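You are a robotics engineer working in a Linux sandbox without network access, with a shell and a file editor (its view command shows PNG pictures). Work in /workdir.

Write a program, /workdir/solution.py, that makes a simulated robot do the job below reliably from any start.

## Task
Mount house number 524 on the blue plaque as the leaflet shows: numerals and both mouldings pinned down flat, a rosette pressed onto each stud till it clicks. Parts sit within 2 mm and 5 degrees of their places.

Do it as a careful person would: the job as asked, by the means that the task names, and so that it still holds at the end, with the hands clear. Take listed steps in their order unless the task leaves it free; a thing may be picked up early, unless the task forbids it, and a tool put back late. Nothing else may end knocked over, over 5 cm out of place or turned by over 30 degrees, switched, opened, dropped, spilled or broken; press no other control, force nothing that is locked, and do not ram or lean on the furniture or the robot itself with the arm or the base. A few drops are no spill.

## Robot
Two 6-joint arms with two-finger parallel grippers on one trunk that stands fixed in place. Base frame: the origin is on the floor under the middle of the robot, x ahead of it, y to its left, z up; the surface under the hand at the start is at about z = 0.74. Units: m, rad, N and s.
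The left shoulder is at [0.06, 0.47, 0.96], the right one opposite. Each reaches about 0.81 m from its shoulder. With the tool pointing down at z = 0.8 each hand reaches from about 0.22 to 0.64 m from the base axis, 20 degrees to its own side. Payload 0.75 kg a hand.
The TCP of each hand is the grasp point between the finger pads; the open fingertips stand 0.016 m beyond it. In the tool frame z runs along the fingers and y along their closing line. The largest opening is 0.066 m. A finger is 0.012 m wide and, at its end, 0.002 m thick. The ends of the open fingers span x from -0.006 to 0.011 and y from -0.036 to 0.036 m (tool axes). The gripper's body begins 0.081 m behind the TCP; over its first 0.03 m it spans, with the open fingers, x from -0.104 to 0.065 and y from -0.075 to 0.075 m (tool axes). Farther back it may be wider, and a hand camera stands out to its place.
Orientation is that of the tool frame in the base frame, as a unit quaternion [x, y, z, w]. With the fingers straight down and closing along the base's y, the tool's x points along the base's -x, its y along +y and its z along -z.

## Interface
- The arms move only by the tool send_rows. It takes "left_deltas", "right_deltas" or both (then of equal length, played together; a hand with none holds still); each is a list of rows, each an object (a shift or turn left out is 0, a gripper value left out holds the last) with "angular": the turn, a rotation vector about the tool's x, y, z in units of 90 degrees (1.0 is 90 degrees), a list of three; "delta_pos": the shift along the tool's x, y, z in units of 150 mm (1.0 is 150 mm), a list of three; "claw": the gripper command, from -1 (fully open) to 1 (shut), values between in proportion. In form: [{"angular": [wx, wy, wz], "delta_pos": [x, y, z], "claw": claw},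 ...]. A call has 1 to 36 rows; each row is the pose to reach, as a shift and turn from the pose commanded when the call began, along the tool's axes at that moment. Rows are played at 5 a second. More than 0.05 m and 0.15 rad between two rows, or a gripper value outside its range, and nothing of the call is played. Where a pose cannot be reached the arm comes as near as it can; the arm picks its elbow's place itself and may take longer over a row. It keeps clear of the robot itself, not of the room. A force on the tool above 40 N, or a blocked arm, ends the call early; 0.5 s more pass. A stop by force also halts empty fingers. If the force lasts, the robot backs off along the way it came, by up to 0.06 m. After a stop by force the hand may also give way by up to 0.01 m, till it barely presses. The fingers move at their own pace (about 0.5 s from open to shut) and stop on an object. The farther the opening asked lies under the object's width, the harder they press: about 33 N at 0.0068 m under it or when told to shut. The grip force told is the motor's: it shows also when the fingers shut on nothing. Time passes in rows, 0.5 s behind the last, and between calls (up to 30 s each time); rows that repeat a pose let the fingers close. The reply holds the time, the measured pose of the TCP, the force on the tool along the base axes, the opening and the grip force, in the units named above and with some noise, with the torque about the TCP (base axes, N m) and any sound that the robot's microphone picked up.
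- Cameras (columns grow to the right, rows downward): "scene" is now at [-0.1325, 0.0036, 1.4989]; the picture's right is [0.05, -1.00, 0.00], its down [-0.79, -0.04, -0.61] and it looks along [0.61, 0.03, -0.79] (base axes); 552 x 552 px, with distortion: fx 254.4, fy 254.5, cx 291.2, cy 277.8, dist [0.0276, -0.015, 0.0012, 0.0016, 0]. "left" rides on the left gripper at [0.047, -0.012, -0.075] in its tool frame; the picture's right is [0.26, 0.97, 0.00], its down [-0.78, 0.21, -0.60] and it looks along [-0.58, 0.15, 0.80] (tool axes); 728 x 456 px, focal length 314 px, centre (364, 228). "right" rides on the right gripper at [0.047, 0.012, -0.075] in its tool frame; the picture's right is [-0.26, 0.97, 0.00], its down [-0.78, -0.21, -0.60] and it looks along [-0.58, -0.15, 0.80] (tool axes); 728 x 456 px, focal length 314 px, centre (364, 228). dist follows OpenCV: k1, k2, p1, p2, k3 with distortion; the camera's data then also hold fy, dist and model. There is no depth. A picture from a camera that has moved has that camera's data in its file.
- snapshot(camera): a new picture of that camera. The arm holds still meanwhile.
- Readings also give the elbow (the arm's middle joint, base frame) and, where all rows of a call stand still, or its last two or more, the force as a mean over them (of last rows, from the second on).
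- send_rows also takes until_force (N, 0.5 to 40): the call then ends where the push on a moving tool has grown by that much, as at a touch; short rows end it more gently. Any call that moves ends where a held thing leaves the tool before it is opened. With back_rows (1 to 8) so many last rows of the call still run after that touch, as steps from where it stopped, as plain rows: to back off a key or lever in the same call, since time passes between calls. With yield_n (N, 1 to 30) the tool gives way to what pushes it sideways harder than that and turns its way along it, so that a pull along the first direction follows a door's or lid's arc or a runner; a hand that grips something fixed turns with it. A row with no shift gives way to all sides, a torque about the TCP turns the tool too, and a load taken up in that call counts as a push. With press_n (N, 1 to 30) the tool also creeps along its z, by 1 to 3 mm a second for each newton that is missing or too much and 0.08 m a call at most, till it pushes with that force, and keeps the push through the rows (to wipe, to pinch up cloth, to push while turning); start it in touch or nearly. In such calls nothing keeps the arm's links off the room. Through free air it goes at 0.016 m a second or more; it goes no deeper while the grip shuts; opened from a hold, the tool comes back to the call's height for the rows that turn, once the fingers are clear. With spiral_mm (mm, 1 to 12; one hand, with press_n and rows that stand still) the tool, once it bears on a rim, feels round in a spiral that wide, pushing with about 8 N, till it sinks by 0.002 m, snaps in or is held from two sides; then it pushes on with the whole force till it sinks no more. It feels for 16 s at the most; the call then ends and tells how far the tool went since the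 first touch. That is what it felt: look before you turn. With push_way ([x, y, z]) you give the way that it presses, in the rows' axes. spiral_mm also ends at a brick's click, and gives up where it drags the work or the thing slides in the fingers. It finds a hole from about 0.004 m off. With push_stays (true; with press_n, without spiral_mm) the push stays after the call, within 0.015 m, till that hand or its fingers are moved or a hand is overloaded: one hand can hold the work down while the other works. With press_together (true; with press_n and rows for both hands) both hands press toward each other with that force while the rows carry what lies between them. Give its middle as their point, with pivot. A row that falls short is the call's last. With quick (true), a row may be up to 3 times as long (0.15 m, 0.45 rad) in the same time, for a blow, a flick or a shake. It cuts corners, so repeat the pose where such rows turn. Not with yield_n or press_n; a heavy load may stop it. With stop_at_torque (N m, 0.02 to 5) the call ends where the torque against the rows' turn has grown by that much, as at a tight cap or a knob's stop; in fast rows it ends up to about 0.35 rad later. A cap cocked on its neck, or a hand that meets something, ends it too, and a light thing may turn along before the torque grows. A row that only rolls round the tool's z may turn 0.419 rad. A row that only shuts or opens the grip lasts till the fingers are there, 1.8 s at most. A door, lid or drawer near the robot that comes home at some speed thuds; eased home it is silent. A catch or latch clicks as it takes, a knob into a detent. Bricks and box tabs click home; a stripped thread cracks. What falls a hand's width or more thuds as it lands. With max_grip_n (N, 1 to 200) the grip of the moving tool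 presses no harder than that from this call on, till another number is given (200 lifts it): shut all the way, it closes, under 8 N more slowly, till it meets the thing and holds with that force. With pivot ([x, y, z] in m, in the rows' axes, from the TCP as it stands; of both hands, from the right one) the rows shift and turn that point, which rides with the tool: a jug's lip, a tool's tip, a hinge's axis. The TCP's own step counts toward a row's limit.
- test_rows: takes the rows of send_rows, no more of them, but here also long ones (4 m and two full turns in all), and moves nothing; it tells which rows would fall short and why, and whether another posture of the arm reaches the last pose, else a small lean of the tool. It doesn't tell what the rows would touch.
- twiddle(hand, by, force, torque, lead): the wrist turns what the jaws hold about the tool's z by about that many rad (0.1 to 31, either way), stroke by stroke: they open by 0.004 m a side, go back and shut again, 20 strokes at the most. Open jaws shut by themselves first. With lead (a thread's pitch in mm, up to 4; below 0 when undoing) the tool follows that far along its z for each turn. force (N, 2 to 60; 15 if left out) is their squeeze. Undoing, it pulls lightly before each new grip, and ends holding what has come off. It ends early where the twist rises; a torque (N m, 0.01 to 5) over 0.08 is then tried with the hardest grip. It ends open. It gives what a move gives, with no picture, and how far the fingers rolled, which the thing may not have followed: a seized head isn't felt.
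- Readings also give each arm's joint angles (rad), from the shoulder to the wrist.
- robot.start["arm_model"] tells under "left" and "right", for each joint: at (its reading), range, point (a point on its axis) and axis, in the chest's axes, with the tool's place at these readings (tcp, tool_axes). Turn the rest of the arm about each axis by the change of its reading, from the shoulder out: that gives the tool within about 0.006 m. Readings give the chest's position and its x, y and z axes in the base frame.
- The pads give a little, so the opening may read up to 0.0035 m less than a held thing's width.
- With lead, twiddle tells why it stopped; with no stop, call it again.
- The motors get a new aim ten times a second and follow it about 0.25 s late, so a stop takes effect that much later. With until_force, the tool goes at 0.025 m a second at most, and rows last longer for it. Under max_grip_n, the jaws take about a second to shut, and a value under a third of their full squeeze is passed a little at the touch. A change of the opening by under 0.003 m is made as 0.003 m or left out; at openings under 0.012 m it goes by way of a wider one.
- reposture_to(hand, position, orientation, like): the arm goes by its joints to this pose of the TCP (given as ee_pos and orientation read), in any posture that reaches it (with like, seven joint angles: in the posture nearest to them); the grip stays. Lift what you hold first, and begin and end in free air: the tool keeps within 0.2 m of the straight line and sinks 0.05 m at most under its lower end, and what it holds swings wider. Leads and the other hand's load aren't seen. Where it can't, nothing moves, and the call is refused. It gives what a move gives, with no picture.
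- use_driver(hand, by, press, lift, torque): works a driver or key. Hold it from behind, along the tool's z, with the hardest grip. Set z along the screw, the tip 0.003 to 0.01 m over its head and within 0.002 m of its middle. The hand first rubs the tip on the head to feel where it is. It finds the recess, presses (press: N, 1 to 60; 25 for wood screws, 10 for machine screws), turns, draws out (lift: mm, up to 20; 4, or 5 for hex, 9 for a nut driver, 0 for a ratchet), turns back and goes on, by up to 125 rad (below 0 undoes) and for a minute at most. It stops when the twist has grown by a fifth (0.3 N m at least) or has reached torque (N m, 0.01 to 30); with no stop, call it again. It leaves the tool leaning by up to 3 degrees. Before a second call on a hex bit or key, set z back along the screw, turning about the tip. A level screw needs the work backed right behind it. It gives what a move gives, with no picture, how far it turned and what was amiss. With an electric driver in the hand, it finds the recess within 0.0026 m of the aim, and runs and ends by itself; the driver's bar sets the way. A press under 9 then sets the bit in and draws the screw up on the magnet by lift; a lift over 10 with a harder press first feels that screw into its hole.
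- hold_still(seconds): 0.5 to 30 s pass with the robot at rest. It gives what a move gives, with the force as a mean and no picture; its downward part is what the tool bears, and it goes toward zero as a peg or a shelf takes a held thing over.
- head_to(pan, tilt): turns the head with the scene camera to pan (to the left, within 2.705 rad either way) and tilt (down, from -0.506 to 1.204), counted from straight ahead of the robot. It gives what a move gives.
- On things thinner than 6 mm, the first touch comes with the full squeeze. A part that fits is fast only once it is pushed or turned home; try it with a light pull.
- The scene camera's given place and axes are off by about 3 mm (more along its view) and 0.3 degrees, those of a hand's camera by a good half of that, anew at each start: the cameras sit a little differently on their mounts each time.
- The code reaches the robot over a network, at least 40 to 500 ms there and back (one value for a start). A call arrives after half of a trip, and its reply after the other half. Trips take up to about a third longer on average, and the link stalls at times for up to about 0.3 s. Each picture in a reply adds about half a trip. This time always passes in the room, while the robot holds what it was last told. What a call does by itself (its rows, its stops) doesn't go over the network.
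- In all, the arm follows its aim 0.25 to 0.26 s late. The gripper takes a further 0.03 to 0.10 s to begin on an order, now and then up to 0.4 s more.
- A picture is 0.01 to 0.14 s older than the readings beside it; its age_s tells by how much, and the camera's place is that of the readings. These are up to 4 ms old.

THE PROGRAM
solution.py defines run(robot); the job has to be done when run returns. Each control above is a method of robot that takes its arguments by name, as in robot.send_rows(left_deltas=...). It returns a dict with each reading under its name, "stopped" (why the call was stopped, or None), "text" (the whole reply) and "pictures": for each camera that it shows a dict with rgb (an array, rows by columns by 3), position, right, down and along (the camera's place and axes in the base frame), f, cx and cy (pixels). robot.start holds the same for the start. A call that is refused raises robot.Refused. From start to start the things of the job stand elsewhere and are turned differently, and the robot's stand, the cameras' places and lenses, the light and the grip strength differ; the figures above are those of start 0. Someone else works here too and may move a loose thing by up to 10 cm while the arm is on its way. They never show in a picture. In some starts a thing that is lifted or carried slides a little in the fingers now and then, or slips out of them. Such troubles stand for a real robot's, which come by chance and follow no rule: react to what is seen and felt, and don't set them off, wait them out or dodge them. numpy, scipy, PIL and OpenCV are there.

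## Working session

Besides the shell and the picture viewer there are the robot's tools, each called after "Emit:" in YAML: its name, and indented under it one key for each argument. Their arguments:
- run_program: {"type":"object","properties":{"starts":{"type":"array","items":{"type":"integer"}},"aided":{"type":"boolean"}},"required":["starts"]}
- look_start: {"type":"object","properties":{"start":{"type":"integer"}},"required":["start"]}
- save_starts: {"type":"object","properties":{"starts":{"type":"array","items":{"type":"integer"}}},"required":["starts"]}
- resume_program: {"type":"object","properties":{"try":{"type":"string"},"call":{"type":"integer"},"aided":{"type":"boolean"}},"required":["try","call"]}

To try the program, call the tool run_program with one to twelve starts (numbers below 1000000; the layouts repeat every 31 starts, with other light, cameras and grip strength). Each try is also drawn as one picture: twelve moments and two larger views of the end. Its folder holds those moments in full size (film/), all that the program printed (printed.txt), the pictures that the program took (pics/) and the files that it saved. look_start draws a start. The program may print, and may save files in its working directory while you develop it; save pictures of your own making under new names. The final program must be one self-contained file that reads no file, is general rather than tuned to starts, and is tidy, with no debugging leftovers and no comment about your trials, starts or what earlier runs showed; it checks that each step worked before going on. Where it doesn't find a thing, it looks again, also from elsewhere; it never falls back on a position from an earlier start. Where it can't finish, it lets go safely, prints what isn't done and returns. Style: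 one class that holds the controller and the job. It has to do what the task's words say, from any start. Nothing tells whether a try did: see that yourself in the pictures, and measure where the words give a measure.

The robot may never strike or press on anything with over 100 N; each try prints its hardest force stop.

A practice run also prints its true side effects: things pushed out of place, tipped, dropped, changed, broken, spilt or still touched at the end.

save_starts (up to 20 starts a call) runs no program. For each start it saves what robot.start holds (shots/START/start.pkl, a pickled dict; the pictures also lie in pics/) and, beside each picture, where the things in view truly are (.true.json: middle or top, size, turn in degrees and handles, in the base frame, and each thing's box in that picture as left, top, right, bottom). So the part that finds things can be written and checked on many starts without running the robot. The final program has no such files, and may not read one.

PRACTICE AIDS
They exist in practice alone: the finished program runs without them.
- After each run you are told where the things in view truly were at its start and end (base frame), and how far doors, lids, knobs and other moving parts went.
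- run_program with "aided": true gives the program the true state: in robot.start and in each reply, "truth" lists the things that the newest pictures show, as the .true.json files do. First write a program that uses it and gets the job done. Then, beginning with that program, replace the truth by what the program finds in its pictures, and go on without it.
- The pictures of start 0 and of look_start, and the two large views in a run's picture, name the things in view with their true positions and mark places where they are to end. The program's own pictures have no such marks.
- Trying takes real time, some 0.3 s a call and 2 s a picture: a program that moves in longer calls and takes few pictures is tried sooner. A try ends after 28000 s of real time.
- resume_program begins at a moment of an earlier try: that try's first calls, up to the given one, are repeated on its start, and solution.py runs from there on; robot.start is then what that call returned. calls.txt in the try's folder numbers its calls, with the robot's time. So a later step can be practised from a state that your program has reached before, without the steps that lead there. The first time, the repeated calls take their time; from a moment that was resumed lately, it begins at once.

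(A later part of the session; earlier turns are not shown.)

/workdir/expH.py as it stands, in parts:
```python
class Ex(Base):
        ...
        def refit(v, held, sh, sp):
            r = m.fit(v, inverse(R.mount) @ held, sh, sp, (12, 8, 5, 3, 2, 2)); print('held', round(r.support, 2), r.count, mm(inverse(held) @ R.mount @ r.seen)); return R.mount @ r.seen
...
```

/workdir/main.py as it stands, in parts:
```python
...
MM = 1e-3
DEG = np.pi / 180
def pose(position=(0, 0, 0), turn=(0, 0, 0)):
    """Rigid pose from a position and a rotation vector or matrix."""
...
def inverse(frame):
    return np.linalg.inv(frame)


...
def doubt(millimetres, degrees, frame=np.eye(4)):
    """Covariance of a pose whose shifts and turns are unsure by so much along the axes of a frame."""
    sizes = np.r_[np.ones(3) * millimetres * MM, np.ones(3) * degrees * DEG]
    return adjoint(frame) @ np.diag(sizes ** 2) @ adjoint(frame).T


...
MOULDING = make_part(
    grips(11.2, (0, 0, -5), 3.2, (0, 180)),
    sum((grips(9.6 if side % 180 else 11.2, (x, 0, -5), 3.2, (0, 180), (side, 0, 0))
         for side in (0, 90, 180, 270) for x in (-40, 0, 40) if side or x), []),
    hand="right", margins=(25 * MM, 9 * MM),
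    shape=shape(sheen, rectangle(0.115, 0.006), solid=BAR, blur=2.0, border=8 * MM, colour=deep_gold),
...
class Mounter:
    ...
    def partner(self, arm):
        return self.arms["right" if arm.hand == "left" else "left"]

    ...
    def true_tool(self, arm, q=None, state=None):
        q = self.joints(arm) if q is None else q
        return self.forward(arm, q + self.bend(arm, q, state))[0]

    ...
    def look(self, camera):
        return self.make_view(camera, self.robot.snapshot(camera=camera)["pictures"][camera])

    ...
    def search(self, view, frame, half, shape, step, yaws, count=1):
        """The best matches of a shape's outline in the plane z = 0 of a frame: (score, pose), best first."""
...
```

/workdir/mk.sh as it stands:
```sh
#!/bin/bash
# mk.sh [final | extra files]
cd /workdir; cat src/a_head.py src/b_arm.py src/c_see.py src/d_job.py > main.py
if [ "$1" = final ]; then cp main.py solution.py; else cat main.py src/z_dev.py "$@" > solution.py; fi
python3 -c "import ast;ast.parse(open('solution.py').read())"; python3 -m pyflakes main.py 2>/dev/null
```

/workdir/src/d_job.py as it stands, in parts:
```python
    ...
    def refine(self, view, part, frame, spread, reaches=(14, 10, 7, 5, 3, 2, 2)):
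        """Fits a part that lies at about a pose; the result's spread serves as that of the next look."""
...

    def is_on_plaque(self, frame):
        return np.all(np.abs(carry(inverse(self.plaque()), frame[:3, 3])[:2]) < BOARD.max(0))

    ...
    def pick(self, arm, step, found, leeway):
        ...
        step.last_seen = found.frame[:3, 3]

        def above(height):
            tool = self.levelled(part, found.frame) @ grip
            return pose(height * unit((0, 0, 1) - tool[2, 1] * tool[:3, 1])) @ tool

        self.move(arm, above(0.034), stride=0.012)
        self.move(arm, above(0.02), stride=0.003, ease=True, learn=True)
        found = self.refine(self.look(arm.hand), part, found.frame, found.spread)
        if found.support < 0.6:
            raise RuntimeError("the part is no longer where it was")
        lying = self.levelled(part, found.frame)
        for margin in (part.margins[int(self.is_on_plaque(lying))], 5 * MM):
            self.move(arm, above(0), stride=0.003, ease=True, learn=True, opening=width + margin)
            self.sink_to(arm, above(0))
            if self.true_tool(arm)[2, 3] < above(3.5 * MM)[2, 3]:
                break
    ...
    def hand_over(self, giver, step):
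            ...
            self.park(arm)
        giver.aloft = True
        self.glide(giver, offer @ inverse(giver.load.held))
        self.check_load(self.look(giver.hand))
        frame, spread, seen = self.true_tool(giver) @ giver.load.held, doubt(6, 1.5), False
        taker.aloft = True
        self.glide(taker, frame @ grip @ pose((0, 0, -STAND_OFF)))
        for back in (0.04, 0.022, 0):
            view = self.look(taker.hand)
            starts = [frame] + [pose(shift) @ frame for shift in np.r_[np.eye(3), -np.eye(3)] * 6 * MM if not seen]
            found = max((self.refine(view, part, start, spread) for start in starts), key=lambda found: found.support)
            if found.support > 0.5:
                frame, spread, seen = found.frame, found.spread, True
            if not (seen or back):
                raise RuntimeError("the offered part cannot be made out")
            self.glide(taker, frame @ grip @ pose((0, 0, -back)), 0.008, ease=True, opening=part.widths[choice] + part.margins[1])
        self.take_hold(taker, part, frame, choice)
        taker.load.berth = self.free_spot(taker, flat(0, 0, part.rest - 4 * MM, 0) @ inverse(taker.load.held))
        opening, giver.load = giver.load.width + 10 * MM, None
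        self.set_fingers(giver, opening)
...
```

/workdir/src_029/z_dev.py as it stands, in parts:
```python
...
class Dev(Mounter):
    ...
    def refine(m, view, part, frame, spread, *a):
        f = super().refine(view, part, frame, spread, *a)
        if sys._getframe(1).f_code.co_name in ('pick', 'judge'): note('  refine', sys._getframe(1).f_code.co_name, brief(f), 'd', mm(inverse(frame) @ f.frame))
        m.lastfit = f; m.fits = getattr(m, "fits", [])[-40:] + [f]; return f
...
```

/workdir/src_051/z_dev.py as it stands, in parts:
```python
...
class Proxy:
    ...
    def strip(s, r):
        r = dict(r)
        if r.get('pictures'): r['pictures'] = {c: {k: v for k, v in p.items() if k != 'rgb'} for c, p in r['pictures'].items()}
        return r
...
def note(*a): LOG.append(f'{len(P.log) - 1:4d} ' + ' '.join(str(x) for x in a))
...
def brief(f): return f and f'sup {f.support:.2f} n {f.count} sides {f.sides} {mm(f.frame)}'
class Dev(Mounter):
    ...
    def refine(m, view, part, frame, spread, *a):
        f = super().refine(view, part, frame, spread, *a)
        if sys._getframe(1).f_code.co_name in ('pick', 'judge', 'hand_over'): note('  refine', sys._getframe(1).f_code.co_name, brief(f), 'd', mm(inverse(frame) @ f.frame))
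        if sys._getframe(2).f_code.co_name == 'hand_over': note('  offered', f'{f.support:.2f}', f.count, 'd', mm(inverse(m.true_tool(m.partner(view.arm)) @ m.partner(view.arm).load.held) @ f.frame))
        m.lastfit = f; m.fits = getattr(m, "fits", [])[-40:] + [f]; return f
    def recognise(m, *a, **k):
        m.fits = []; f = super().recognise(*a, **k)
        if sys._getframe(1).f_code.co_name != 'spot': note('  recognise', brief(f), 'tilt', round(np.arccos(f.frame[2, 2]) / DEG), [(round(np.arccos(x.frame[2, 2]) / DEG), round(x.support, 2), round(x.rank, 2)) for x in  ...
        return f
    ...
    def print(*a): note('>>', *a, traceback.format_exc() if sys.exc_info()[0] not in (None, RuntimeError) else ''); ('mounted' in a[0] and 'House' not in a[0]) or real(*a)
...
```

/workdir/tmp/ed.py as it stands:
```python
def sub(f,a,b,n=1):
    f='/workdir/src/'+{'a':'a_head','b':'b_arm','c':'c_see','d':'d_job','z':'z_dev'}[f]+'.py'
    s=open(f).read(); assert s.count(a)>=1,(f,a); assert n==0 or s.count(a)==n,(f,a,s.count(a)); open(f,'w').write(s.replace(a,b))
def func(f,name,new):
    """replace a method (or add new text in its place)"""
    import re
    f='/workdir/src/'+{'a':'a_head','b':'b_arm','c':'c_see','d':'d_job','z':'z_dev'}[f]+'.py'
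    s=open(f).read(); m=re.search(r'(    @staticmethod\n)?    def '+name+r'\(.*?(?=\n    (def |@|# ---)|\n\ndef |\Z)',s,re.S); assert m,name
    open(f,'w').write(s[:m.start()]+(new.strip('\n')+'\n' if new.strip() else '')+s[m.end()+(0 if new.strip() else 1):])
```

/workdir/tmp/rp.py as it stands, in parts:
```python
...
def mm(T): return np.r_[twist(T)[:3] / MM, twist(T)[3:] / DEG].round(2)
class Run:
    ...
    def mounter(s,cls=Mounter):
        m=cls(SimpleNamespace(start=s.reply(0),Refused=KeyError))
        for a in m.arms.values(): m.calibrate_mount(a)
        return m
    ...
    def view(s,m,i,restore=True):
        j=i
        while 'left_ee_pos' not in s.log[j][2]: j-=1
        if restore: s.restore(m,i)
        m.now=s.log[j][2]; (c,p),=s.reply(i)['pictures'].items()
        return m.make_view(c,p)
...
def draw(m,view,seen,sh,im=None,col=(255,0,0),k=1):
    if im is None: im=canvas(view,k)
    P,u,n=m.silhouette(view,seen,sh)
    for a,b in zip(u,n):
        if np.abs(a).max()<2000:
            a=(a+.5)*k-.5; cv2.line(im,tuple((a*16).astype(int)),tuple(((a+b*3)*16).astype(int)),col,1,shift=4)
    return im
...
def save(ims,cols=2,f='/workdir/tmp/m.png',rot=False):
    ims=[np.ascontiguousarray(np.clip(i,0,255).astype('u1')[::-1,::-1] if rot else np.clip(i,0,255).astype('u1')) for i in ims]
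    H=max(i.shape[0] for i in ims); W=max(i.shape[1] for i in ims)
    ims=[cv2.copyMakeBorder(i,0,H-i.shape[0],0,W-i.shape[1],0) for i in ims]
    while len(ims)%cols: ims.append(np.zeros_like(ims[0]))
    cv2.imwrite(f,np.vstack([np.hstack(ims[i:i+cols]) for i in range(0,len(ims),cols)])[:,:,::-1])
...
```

```bash
cd /workdir/tmp; cat > e51.py <<'E'
from rp import *
r=Run(52,133); m=r.mounter()
ims=[]
def F(p,t): return pose(np.array(p)*MM,np.array(t)*DEG)
for i,fr in ((123,F((573.5,-224.8,766.7),(0.6,0,176.9))),(126,F((573.5,-224.8,766.7),(0.6,0,176.9))),(126,F((571.5,-229.4,772.3),(1.6,-.4,176.5))),(147,F((571.8,-231.5,767),(-.1,-.1,177)))):
    v=r.view(m,i); print(i,mm(m.true_tool(v.arm,v.q)), v.q.round(3))
    ims.append(draw(m,v,inverse(v.camera)@fr,MOULDING.shape))
save(ims,2)
E
python3 e51.py; sed -n 1,200p ../runs/052_start133/notes.txt | grep -n "plaque r" | head
```

```text
123 [ 466.16 -222.44  814.58    5.44  179.83    0.18] [ 0.573  0.58   1.576 -0.01   0.954  0.63 ]
126 [ 575.47 -224.35  794.79    4.46  179.93   -0.09] [ 0.471  0.954  0.924 -0.012  1.234  0.518]
126 [ 575.47 -224.35  794.79    4.46  179.93   -0.09] [ 0.471  0.954  0.924 -0.012  1.234  0.518]
147 [ 568.28 -232.41  795.19 -179.88    4.93   -0.34] [ 0.464  0.902  1.026 -0.013  1.178 -2.625]
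78:  97   plaque r rings 3 sup 0.82 n 809 d [  7.7 -11.7   3.3   0.5   1.8  -0.7] at [ 453.3   97.1 -126.2]
79:  99   plaque r rings 3 sup 0.89 n 792 d [ 0.2  0.4 -0.5  0.3 -0.  -0. ] at [ 459.7   87.6 -126.8]
80: 101   plaque r rings 2 sup 0.85 n 717 d [-0.4 -0.9 -0.2 -0.3  0.   0.1] at [ 458.6   88.3 -126.8]
81: 103   plaque r rings 4 sup 0.80 n 771 d [-0.6  0.3 -0.1 -0.  -0.1 -0.1] at [ 459.7   88.1 -126.9]
110: 153   plaque r rings 0 sup 0.93 n 179 d [ 0.3 -0.2  0.2 -0.   0.   0.1] at [ 351.   -69.3 -113. ]
113: 156   plaque r rings 0 sup 0.87 n 163 d [-0.4  0.1 -0.3 -0.  -0.   0.1] at [ 351.2  -69.  -112.9]
118: 160   plaque r rings 0 sup 0.89 n 187 d [ 0.  -0.1 -0.4 -0.  -0.1 -0.1] at [ 350.8  -69.2 -113. ]
119: 165   plaque r rings 0 sup 0.92 n 456 d [-2.3 -1.   1.1  0.1  0.1 -0.1] at [ 350.5  -66.7 -113.1]
133: 179   plaque r rings 0 sup 0.91 n 244 d [-1.4 -0.5  0.1 -0.  -0.   0.1] at [ 348.1  -67.2 -113.3]
136: 182   plaque r rings 0 sup 0.89 n 216 d [-0.3  0.2 -0.2 -0.  -0.1 -0. ] at [ 347.4  -68.  -113.5]
```

View /workdir/tmp/m.png

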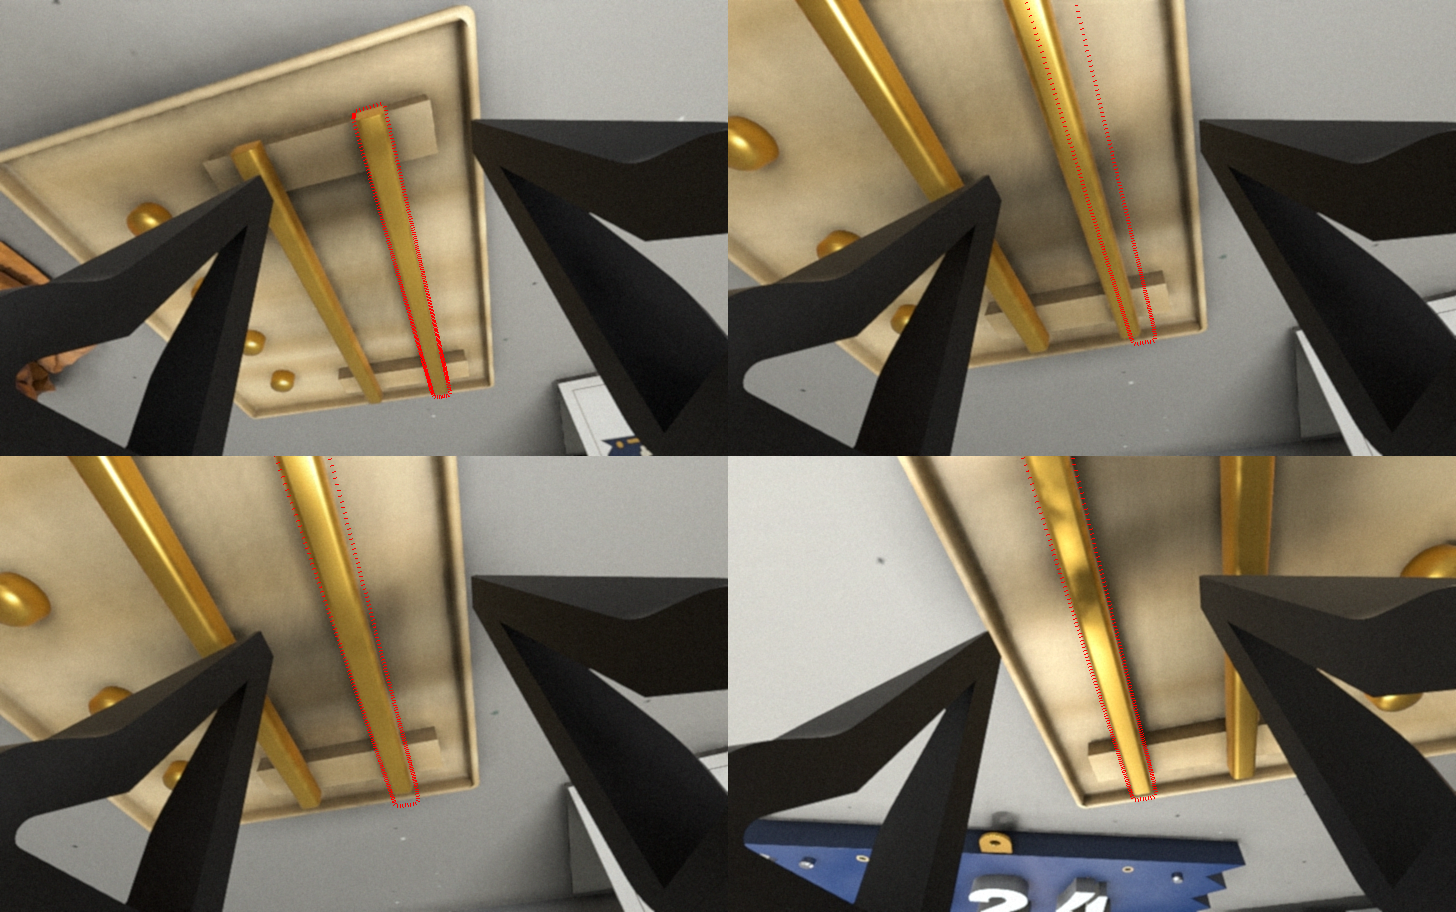

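```bash
cd /workdir; python3 - <<'E'
import glob,re,numpy as np
rows=[]
for f in sorted(glob.glob('runs/0[45]*_start*/notes.txt')):
    n=int(f[5:8])
    if n<46: continue
    step=None; L=open(f).read().split('\n'); k=0
    for l in L:
        if '=====' in l: step=l.split('=====')[1].split(' t ')[0].strip()
        if ' grip ' in l and 'placer' in l: k=0
        if 'recognise sup' in l or 'refine pick' in l:
            k+=1
            if k==2 and 'refine pick' in l:
                sup=float(re.search(r'sup (\S+)',l)[1]); d=np.array(re.search(r' d \[(.*?)\]',l)[1].split(),float)
                rows.append((step.split()[-1] if 'numeral' not in step else 'num',sup,d,f[5:18],l[:5]))
for kind in ('num','moulding','rosette'):
    R=[r for r in rows if r[0]==kind]; D=np.array([r[2] for r in R]); S=np.array([r[1] for r in R])
    print(kind,len(R),'sd',D.std(0).round(1),'sup pct',np.percentile(S,[1,5,10,25,50]).round(2))
    for r in R:
        if r[1]<0.8 or np.abs(r[2][:3]).max()>3.5: print('   ',r[3],r[4],r[1],r[2])
E
```

```text
num 162 sd [0.2 0.4 0.6 0.2 0.2 0.1] sup pct [0.72 0.86 0.94 0.99 1.  ]
    049_start103/   59  0.94 [ 0.3  3.8 -5.1  1.2  1.3  0.2]
    049_start95/n   90  0.74 [ 0.2 -0.5 -0.1  0.3  0.3  0. ]
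    050_start104/   88  0.78 [ 0.2 -0.3 -0.2  0.9  0.1  0. ]
    050_start113/  113  0.71 [ 0.2 -0.2 -0.3  0.5  0.5  0. ]
    051_start122/   34  0.76 [ 0.3  0.2  0.2  0.   0.  -0.1]
    051_start122/  112  0.71 [-0.  -0.2  0.1  0.4  0.3  0. ]
    052_start130/   92  0.72 [-0.1 -0.3 -0.2  0.4  0.3 -0. ]
moulding 108 sd [0.5 1.  1.1 0.3 0.2 0.1] sup pct [0.61 0.76 0.78 0.82 0.87]
    046_start84/n  150  0.78 [ 0.4 -1.  -0.9 -0.2 -0.2 -0. ]
    046_start87/n  178  0.79 [-0.1 -0.2 -0.5  0.1  0.1  0. ]
    046_start88/n  124  0.72 [-0.6 -0.5  1.   0.   0.2  0. ]
    049_start101/  154  0.76 [-0.  -0.3  1.  -0.  -0.1 -0.1]
    049_start102/  125  0.78 [ 1.   2.5  1.1  0.  -0.5 -0. ]
    049_start84/n  151  0.79 [-0.4 -0.5  1.1  0.1  0.2  0. ]
    049_start95/n  152  0.78 [ 0.  -0.9 -0.1 -0.  -0.1  0.1]
    049_start99/n  171  0.79 [-0.1 -0.6  0.2  0.1  0.1  0.1]
    050_start100/  121  0.77 [ 0.5 -0.  -1.4 -0.2 -0.2  0.1]
    050_start105/  123  0.76 [-0.4  0.  -0.6  0.2  0.2  0.1]
    050_start105/  161  0.79 [-0.5  0.1 -0.3  0.2  0.3  0.1]
    050_start107/  153  0.77 [ 0.3 -0.2 -0.1 -0.1 -0.2  0. ]
    050_start107/  193  0.79 [ 0.2 -0.1 -0.7 -0.2 -0.1  0.1]
    050_start113/  153  0.78 [-0.6 -0.2  1.6  0.1  0.2 -0. ]
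    051_start117/  172  0.77 [ 1.7  0.2  1.6 -1.1 -0.9 -0.1]
    051_start117/  197  0.79 [ 0.5  0.3  0.7 -1.1 -0.4 -0. ]
    051_start119/  125  0.78 [-2.  -1.   3.   0.1  0.4  0. ]
    052_start127/  144  0.73 [-0.6 -0.5  0.3  0.1  0.4 -0.1]
    052_start133/  126  0.6 [ 1.8  4.7  5.6 -0.2 -0.7 -0.4]
    052_start133/  136  0.53 [ 1.2  4.9  4.1 -0.3 -0.5 -0.4]
rosette 212 sd [0.2 0.2 0.4 0.3 0.6 0.1] sup pct [0.83 0.89 0.92 0.94 0.98]
    049_start100/  227  0.54 [-0.1 -0.1 -0.1  0.   0.  -0.1]
    049_start100/  262  0.62 [-0.9 -0.3  1.4 -0.   0.   0. ]
```

```bash
cd /workdir/tmp; python3 - <<'E'
from ed import *
sub('d','''    def is_on_plaque(self, frame):''','''    def refit(self, view, part, frame, spread, enough):
        """Fits a part from its expected pose and, unless that is borne out well enough, from six starts round it."""
        found = self.refine(view, part, frame, spread)
        shifts = np.r_[np.eye(3), -np.eye(3)] * 6 * MM if found.support < enough else []
        return max([found] + [self.refine(view, part, pose(shift) @ frame, spread) for shift in shifts],
                   key=lambda other: other.support + 0.1 * (other is found))

    def is_on_plaque(self, frame):''')
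sub('d','''            view = self.look(taker.hand)
            starts = [frame] + [pose(shift) @ frame for shift in np.r_[np.eye(3), -np.eye(3)] * 6 * MM if not seen]
            found = max((self.refine(view, part, start, spread) for start in starts), key=lambda found: found.support)
''','''            found = self.refit(self.look(taker.hand), part, frame, spread, 0 if seen else 0.9)
''')
sub('d','found = self.refine(self.look(arm.hand), part, found.frame, found.spread)','found = self.refit(self.look(arm.hand), part, found.frame, found.spread, 0.72)')
sub('z',"""        if sys._getframe(1).f_code.co_name in ('pick', 'judge', 'hand_over'):""","""        if sys._getframe(1).f_code.co_name in ('pick', 'judge'):""")
sub('z',"""        if sys._getframe(2).f_code.co_name == 'hand_over': note('  offered', f'{f.support:.2f}', f.count, 'd', mm(inverse(m.true_tool(m.partner(view.arm)) @ m.partner(view.arm).load.held) @ f.frame))
""","")
sub('z',"""    def recognise(m, *a, **k):""","""    def refit(m, view, part, frame, *a):
        f = super().refit(view, part, frame, *a); note('  refine', sys._getframe(1).f_code.co_name, brief(f), 'd', mm(inverse(frame) @ f.frame)); return f
    def recognise(m, *a, **k):""")
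E
cd ..; ./mk.sh; cd tmp; cat > e52.py <<'E'
from rp import *
import re
def F(v): return pose(np.array(v[:3])*MM,np.array(v[3:])*DEG)
for n,s,i in ((52,133,126),(52,133,136),(46,88,124),(52,127,144),(50,113,113),(51,122,112),(52,130,92),(49,100,227),(49,100,262),(49,103,59),(49,95,90)):
    r=Run(n,s); m=r.mounter(); L=open(r.dir+'/notes.txt').read().split('\n')
    k=next(j for j,l in enumerate(L) if l.startswith(f'{i:4d}') and 'refine pick' in l); prev=next(l for l in L[k-1::-1] if ' sup ' in l)
    fr=F(np.array(re.findall(r'\[(.*?)\]',prev)[1].split(),float)); j=int(prev[:4]); part=m.steps[r.log[i][3]['step']].part
    f=m.refine(r.view(m,j),part,fr,doubt((4,4,2),1)); v=r.view(m,i)
    a=m.refine(v,part,f.frame,f.spread); b=m.refit(v,part,f.frame,f.spread,1)
    print(n,s,i,round(a.support,2),mm(a.frame),'->',round(b.support,2),mm(b.frame))
E
python3 e52.py
```

```text
52 133 126 0.36 [ 572.93 -229.3   768.2     0.65   -0.92  176.07] -> 0.69 [ 573.62 -231.23  766.38    0.64    0.15  176.81]
52 133 136 0.36 [ 572.45 -230.14  769.68    1.53   -0.43  176.37] -> 0.71 [ 573.78 -231.51  765.99    0.57   -0.12  176.77]
46 88 124 0.88 [ 620.34 -164.8   765.96   -0.04    0.44    6.27] -> 0.88 [ 620.34 -164.8   765.96   -0.04    0.44    6.27]
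52 127 144 0.75 [ 576.27 -229.51  764.42    0.13    0.53    5.32] -> 0.75 [ 576.27 -229.51  764.42    0.13    0.53    5.32]
50 113 113 0.74 [571.54 369.79 768.42   0.5   -1.72 -77.25] -> 0.98 [573.66 370.25 766.8   -0.3   -0.81 -77.28]
51 122 112 0.71 [ 593.7   346.52  767.52    0.13   -1.65 -113.78] -> 0.85 [ 596.18  345.49  765.27   -0.37   -0.23 -113.73]
52 130 92 0.73 [558.07 453.16 767.65  -0.17  -1.7  -91.67] -> 0.92 [560.93 453.14 765.16  -0.76  -0.53 -91.61]
49 100 227 0.54 [493.74  32.31 774.42  -0.02   0.13  -0.02] -> 0.54 [493.74  32.31 774.42  -0.02   0.13  -0.02]
49 100 262 0.63 [494.83  33.23 773.67  -0.09   0.15  21.8 ] -> 0.63 [494.83  33.23 773.67  -0.09   0.15  21.8 ]
49 103 59 0.94 [485.33 372.96 765.4   -1.46  -1.12 -90.24] -> 0.94 [485.33 372.96 765.4   -1.46  -1.12 -90.24]
49 95 90 0.75 [570.92 495.13 766.48   0.15  -1.67 -93.64] -> 0.93 [573.42 495.05 764.23  -0.66  -0.22 -93.53]
```

```bash
cd /workdir/tmp; python3 - <<'E'
from ed import *
sub('d','found.frame, found.spread, 0.72)','found.frame, found.spread)')
sub('d','''    def refit(self, view, part, frame, spread, enough):
        """Fits a part from its expected pose and, unless that is borne out well enough, from six starts round it."""''','''    def refit(self, view, part, frame, spread):
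        """Fits a part from its expected pose and, unless the picture bears that out well, from six starts round it."""''')
sub('d','if found.support < enough else []','if found.support < 0.85 else []')
sub('d','frame, spread, 0 if seen else 0.9)','frame, spread)')
E
cd ..; ./mk.sh; cd tmp; cat > e53.py <<'E'
from rp import *
import re
def F(v): return pose(np.array(v[:3])*MM,np.array(v[3:])*DEG)
N=0
for d in sorted(glob.glob('/workdir/runs/05[012]_start*')):
    n,s=int(d.split('/')[-1][:3]),d.split('start')[1]
    L=open(d+'/notes.txt').read().split('\n'); r=None; k=0
    for idx,l in enumerate(L):
        if ' grip ' in l and 'placer' in l: k=0
        if 'recognise sup' in l or 'refine pick' in l:
            k+=1
            if k==2 and 'refine pick' in l and float(re.search(r'sup (\S+)',l)[1])<0.85:
                if r is None: r=Run(n,s); m=r.mounter()
                i=int(l[:4]); prev=next(l for l in L[idx-1::-1] if ' sup ' in l)
                fr=F(np.array(re.findall(r'\[(.*?)\]',prev)[1].split(),float)); j=int(prev[:4]); part=m.steps[r.log[i][3]['step']].part
                f=m.refine(r.view(m,j),part,fr,doubt((4,4,2),1)); v=r.view(m,i)
                a=m.refine(v,part,f.frame,f.spread); b=m.refit(v,part,f.frame,f.spread); N+=1
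                if b.support!=a.support: print(n,s,i,r.log[i][3]['step'],round(a.support,2),mm(a.frame),'->',round(b.support,2),mm(b.frame))
print(N)
E
time python3 e53.py
```

```text
50 104 88 2 0.77 [609.56 518.1  767.49   0.22  -2.62 -99.32] -> 1.0 [611.94 517.75 765.72  -0.32  -0.62 -99.28]
50 113 113 2 0.74 [571.54 369.79 768.42   0.5   -1.72 -77.25] -> 0.98 [573.66 370.25 766.8   -0.3   -0.81 -77.28]
51 119 125 4 0.77 [ 621.1  -166.99  765.15    0.29    0.63    6.44] -> 0.88 [ 628.21 -166.94  762.27   -0.23    0.66    6.41]
51 122 112 2 0.71 [ 593.7   346.52  767.52    0.13   -1.65 -113.78] -> 0.85 [ 596.18  345.49  765.27   -0.37   -0.23 -113.73]
52 130 92 2 0.73 [558.07 453.16 767.65  -0.17  -1.7  -91.67] -> 0.92 [560.93 453.14 765.16  -0.76  -0.53 -91.61]
52 133 126 3 0.36 [ 572.93 -229.3   768.2     0.65   -0.92  176.07] -> 0.69 [ 573.62 -231.23  766.38    0.64    0.15  176.81]
52 133 136 3 0.36 [ 572.45 -230.14  769.68    1.53   -0.43  176.37] -> 0.71 [ 573.78 -231.51  765.99    0.57   -0.12  176.77]
52 133 173 4 0.69 [ 566.21 -285.21  766.9     0.91    0.31  176.28] -> 0.87 [ 560.38 -284.7   767.69    0.29   -0.34  176.47]
26
real	0m10.349s
user	0m10.389s
sys	0m0.118s
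```

```bash
cd /workdir; awk '$1>=119 && $1<=150' runs/051_start119/notes.txt | cut -c1-170; echo; awk '$1>=166 && $1<=200' runs/052_start133/notes.txt | cut -c1-170
```

```text
 120   plaque r rings 3 sup 0.98 n 764 d [-4.2  2.   1.5 -0.1  0.5 -1.4] at [ 402.6  -81.2 -144.1]
 120 grip right 5 placer right lean 16 tilt 0 strain 1.59 0.64
 122   refine pick sup 0.94 n 317 sides [  0   8 155 154] [ 620.7 -165.6  766.5   -0.    -0.2    6.4] d [ 0.5  2.3 -3.5 -0.1 -0.1 -0.2]
 122   spot sup 0.99 n 335 sides [  8   8 160 161] [ 622.4 -165.7  762.5    0.     0.2    6.4]
 125   refine pick sup 0.78 n 176 sides [  7   0  68 102] [ 620.6 -167.   765.5    0.1    0.6    6.5] d [-2.  -1.   3.   0.1  0.4  0. ]
 126     sink [-0.2  1.  -0.1] [-0.2  1.  -0.1]
 126   hold right err [ 0.2  1.   0.1 -0.1  0.1 -0. ]
 127   gap 0.0112 F [8.2, 5.5, 4.0]
 129   recognise sup 0.99 n 126 sides [ 7  0 25 95] [ 618.7 -166.7  813.5   -0.4    0.8    6.4] tilt 1 [(1, 0.99, 1.05), (179, 0.98, 0.49)]
 129   load sup 0.99 [ 3  0  0 96] [ 0.2  0.   0.4  0.  -0.1  0.1] gap 0.0112
 131   load sup 0.98 [ 3  0  0 95] [ 0.2  0.  -0.   0.   0.1  0.1] gap 0.0112
 131   plaque r rings 0 sup 0.98 n 229 d [ 0.2  1.6 -0.2 -0.  -0.1 -0.2] at [ 403.3  -82.4 -144.3]
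 133     creep aim [-0.  0. 15.] at [-0.2  0.5 14.9  0.1  0.1 -0. ] F 3.6
 134   load sup 1.00 [ 3  0  0 97] [ 0.2  0.  -0.2  0.   0.2  0.1] gap 0.0112
 134   plaque r rings 0 sup 0.90 n 232 d [ 0.2  0.2 -0.2  0.  -0.1 -0.2] at [ 402.8  -82.1 -144.5]
 135     creep aim [ 0.  -0.   8.5] at [-0.1  0.7  8.5  0.2  0.1  0.1] F 4.0
 136     creep aim [ 0. -0.  4.] at [ 0.9  0.8  8.5  0.2 -0.2  0.2] F 9.8
 137     wiggle at [-2.9 -0.3 -0.  -0.4  0.8 -0.1] F 2.3
 138     creep aim [ 0. -0.  4.] at [-2.9 -0.1 -0.1 -0.3  0.8  0. ] F -7.5
 139     creep aim [ 0. -0. -2.] at [-1.8  0.  -0.9 -0.2  0.3  0. ] F 10.9
 140   load sup 1.00 [ 3  0  0 97] [ 0.1  0.  -0.4 -0.   0.1 -0.1] gap 0.0112
 140   plaque r rings 0 sup 0.83 n 199 d [ 0.3  0.4 -0.3  0.1 -0.1  0.1] at [ 402.8  -82.6 -144.4]
 145   plaque r rings 0 sup 0.94 n 758 d [ 0.4 -1.3 -0.9 -0.2 -0.3  0.3] at [ 401.4  -81.8 -144.1]
 145   refine judge sup 1.00 n 337 sides [ 14   8 155 161] [ 371.8  -40.1  768.5   -0.4   -0.1 -144.2] d [-0.2 -0.5 -1.3 -0.  -0.3 -0.1]
 145 >> lower moulding: mounted 
 145 ===== upper moulding t 268.7
 147   spot sup 0.91 n 306 sides [  8   8 158 132] [ 626.9 -220.5  769.6    0.    -0.1    6.4]
 147 grip right 5 placer right lean 16 tilt 0 strain 0.83 0.64
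 149   refine pick sup 0.97 n 326 sides [  7   8 159 153] [ 627.3 -220.3  765.2   -0.     0.1    6.3] d [ 0.3  0.2 -4.5 -0.   0.2 -0.1]

 167   spot sup 0.79 n 265 sides [ 13   0 116 142] [ 566.9 -282.2  765.7   -0.     0.   176.6]
 167 grip right 12 placer right lean 0 tilt 0 strain 0.01 0.0
 170   refine pick sup 0.95 n 319 sides [  8   8 146 159] [ 566.9 -281.7  765.9    0.2    0.1  176.6] d [ 0.1 -0.6  0.1  0.  -0.1 -0. ]
 173   refine pick sup 0.84 n 186 sides [ 0  8 91 87] [ 566.1 -285.   768.3    0.4   -0.2  176.5] d [ 0.5  3.3  2.4 -0.2 -0.2 -0.1]
 174     sink [0.4 0.5 1.3] [0.4 0.5 1.3]
 174   hold right err [-0.4  0.5 -1.3 -0.1  0.  -0.2]
 175   gap 0.0112 F [-0.8, 0.5, 5.4]
 177   recognise sup 0.90 n 149 sides [ 0  7 94 49] [ 562.4 -285.   815.5    2.2    0.9  176.4] tilt 2 [(2, 0.9, 0.96), (178, 0.8, 0.31)]
 177   load sup 0.99 [ 0  6 95  0] [ 0.1  0.   3.6  0.   0.4 -0.1] gap 0.0112
 179   load sup 1.00 [ 0  6 96  0] [ 0.1  0.   2.8  0.   0.8 -0. ] gap 0.0112
 179   plaque r rings 0 sup 0.91 n 244 d [-1.4 -0.5  0.1 -0.  -0.   0.1] at [ 348.1  -67.2 -113.3]
 181     creep aim [ 0.  0. 15.] at [ 1.2  0.1 13.  -0.2 -0.3 -0.1] F 3.3
 182   load sup 1.00 [ 0  6 92  0] [ 6.1 -0.   2.6  0.  -0.9 -0.3] gap 0.0112
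 182   plaque r rings 0 sup 0.89 n 216 d [-0.3  0.2 -0.2 -0.  -0.1 -0. ] at [ 347.4  -68.  -113.5]
 183     creep aim [-0.   0.   8.5] at [ 0.3  1.2  9.5  0.2  0.1 -0.2] F 2.7
 184     creep aim [-0.  0.  4.] at [-3.5  1.7  9.4  0.3  0.9  0. ] F 7.6
 185     wiggle at [ 1.2  0.3  8.5 -0.2 -0.3 -0.4] F 2.8
 186     creep aim [-0.  0.  4.] at [-0.4  0.6  8.4 -0.1  0.2 -0.3] F 10.6
 187   load sup 1.00 [ 0  6 92  0] [ 6.1 -0.   1.6  0.  -1.3 -0.2] gap 0.0112
 187   plaque r rings 0 sup 0.89 n 205 d [-0.   0.1 -0.2 -0.  -0.1  0. ] at [ 347.3  -68.1 -113.5]
 187   standing sup 0.85 [ 0  7 93 43] [ 3.3  0.   1.9 -0.  -0.7 -0.1]
 189   load sup 1.00 [ 0  6 93  0] [ 3.4  0.   1.8 -0.  -0.5 -0.1] gap 0.0112
 189   plaque r rings 0 sup 0.96 n 235 d [ 0.1  0.   0.  -0.  -0.  -0. ] at [ 347.3  -68.2 -113.5]
 191     creep aim [ 0. -0. 15.] at [-0.4  0.6 14.7  0.1  0.1 -0.1] F 2.9
 192   load sup 1.00 [ 0  6 93  0] [ 3.3  0.   1.8 -0.  -0.6 -0.1] gap 0.0112
 192   plaque r rings 0 sup 0.92 n 228 d [-0.3 -0.3  0.2 -0.  -0.   0. ] at [ 347.2  -67.9 -113.5]
 193     creep aim [-0.   0.   8.5] at [-1.3  0.6  9.   0.1  0.4  0. ] F 2.5
 194     creep aim [-0.  0.  4.] at [-1.2  0.5  8.9  0.2  0.3  0. ] F 10.6
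 195     wiggle at [ 3.6 -0.1  0.5 -0.1 -0.8 -0.3] F -6.0
 196     creep aim [-0.  0.  4.] at [ 2.6  0.1  1.1 -0.1 -0.6  0.1] F -8.2
 197     creep aim [-0.  0. -2.] at [ 1.6  0.4 -0.2  0.1 -0.4  0. ] F 8.2
 198   load sup 1.00 [ 0  6 93  0] [ 3.3  0.   1.9 -0.  -1.2 -0.1] gap 0.0112
 198   plaque r rings 0 sup 0.88 n 221 d [-0.   0.1 -0.4 -0.  -0.1 -0. ] at [ 347.4  -67.9 -113.5]
```

```bash
cd /workdir; cp -r src src_053; ./mk.sh final; python3 - <<'E'
import ast,re,collections
src=open('solution.py').read(); t=ast.parse(src)
loads=collections.Counter(); 
for n in ast.walk(t):
    if isinstance(n,ast.Name) and isinstance(n.ctx,ast.Load): loads[n.id]+=1
    if isinstance(n,ast.Attribute) and isinstance(n.ctx,ast.Load): loads[n.attr]+=1
for n in ast.walk(t):
    if isinstance(n,ast.FunctionDef):
        if not loads[n.name] and n.name not in('run','__init__'): print('unused def',n.name)
        inner={x.id for x in ast.walk(n) if isinstance(x,ast.Name) and isinstance(x.ctx,ast.Load)}
        for a in n.args.args:
            if a.arg not in inner: print('unused arg',n.name,a.arg)
        for x in ast.walk(n):
            if isinstance(x,ast.Name) and isinstance(x.ctx,ast.Store) and x.id not in inner and x.id!='_': print('unused local',n.name,x.id)
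    if isinstance(n,ast.Attribute) and isinstance(n.ctx,ast.Store) and not loads[n.attr]: print('unused attr',n.attr)
    if isinstance(n,ast.Call) and getattr(n.func,'id','') in('SimpleNamespace','make_part'):
        for k in n.keywords:
            if k.arg and not loads[k.arg]: print('unused field',k.arg)
for n in t.body:
    if isinstance(n,ast.Assign):
        for x in n.targets:
            if isinstance(x,ast.Name) and not loads[x.id]: print('unused const',x.id)
print(len(src.splitlines()),max(map(len,src.splitlines())),[n.name for n in t.body if isinstance(n,ast.ClassDef)])
print(re.findall(r'.*(?:open\(|truth|pickle|import|print\().*',src))
E
grep -n "#" solution.py | grep -v -- "-----"
```

```text
1853 130 ['Mounter']
['from types import SimpleNamespace', 'import cv2', 'import numpy as np', 'from scipy import fft, ndimage', 'from scipy.spatial.transform import Rotation', '                    print(f"{step.name}: mounted")', '                print(f"{step.name}: not seated; trying again")', '                print(f"{step.name}: {trouble}; trying again")', '                print(f"The {arm.hand} hand could not be cleared: {trouble}")', '            print(f"Stopped: {trouble}")', '        print("Not done: " + ", ".join(missing) if missing else "House number 524 is mounted.")']
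165:# The robot. Points of the hand are in the tool's frame.
194:# The table, and the plaque in its own frame: x to the right along its face, y up towards the hanger.
214:# The parts. Each has its origin in the middle of its top. Their sides mirror what is round them, so a part may
215:# show with or without them: that is its other shape. Marks on its underside tell how a fallen part lies.
291:# The leaflet's steps, in its order: name, part, and its place on the plaque in millimetres.
307:        # Ten error terms for each arm, then the plaque's x, y and yaw, with their covariance.
```

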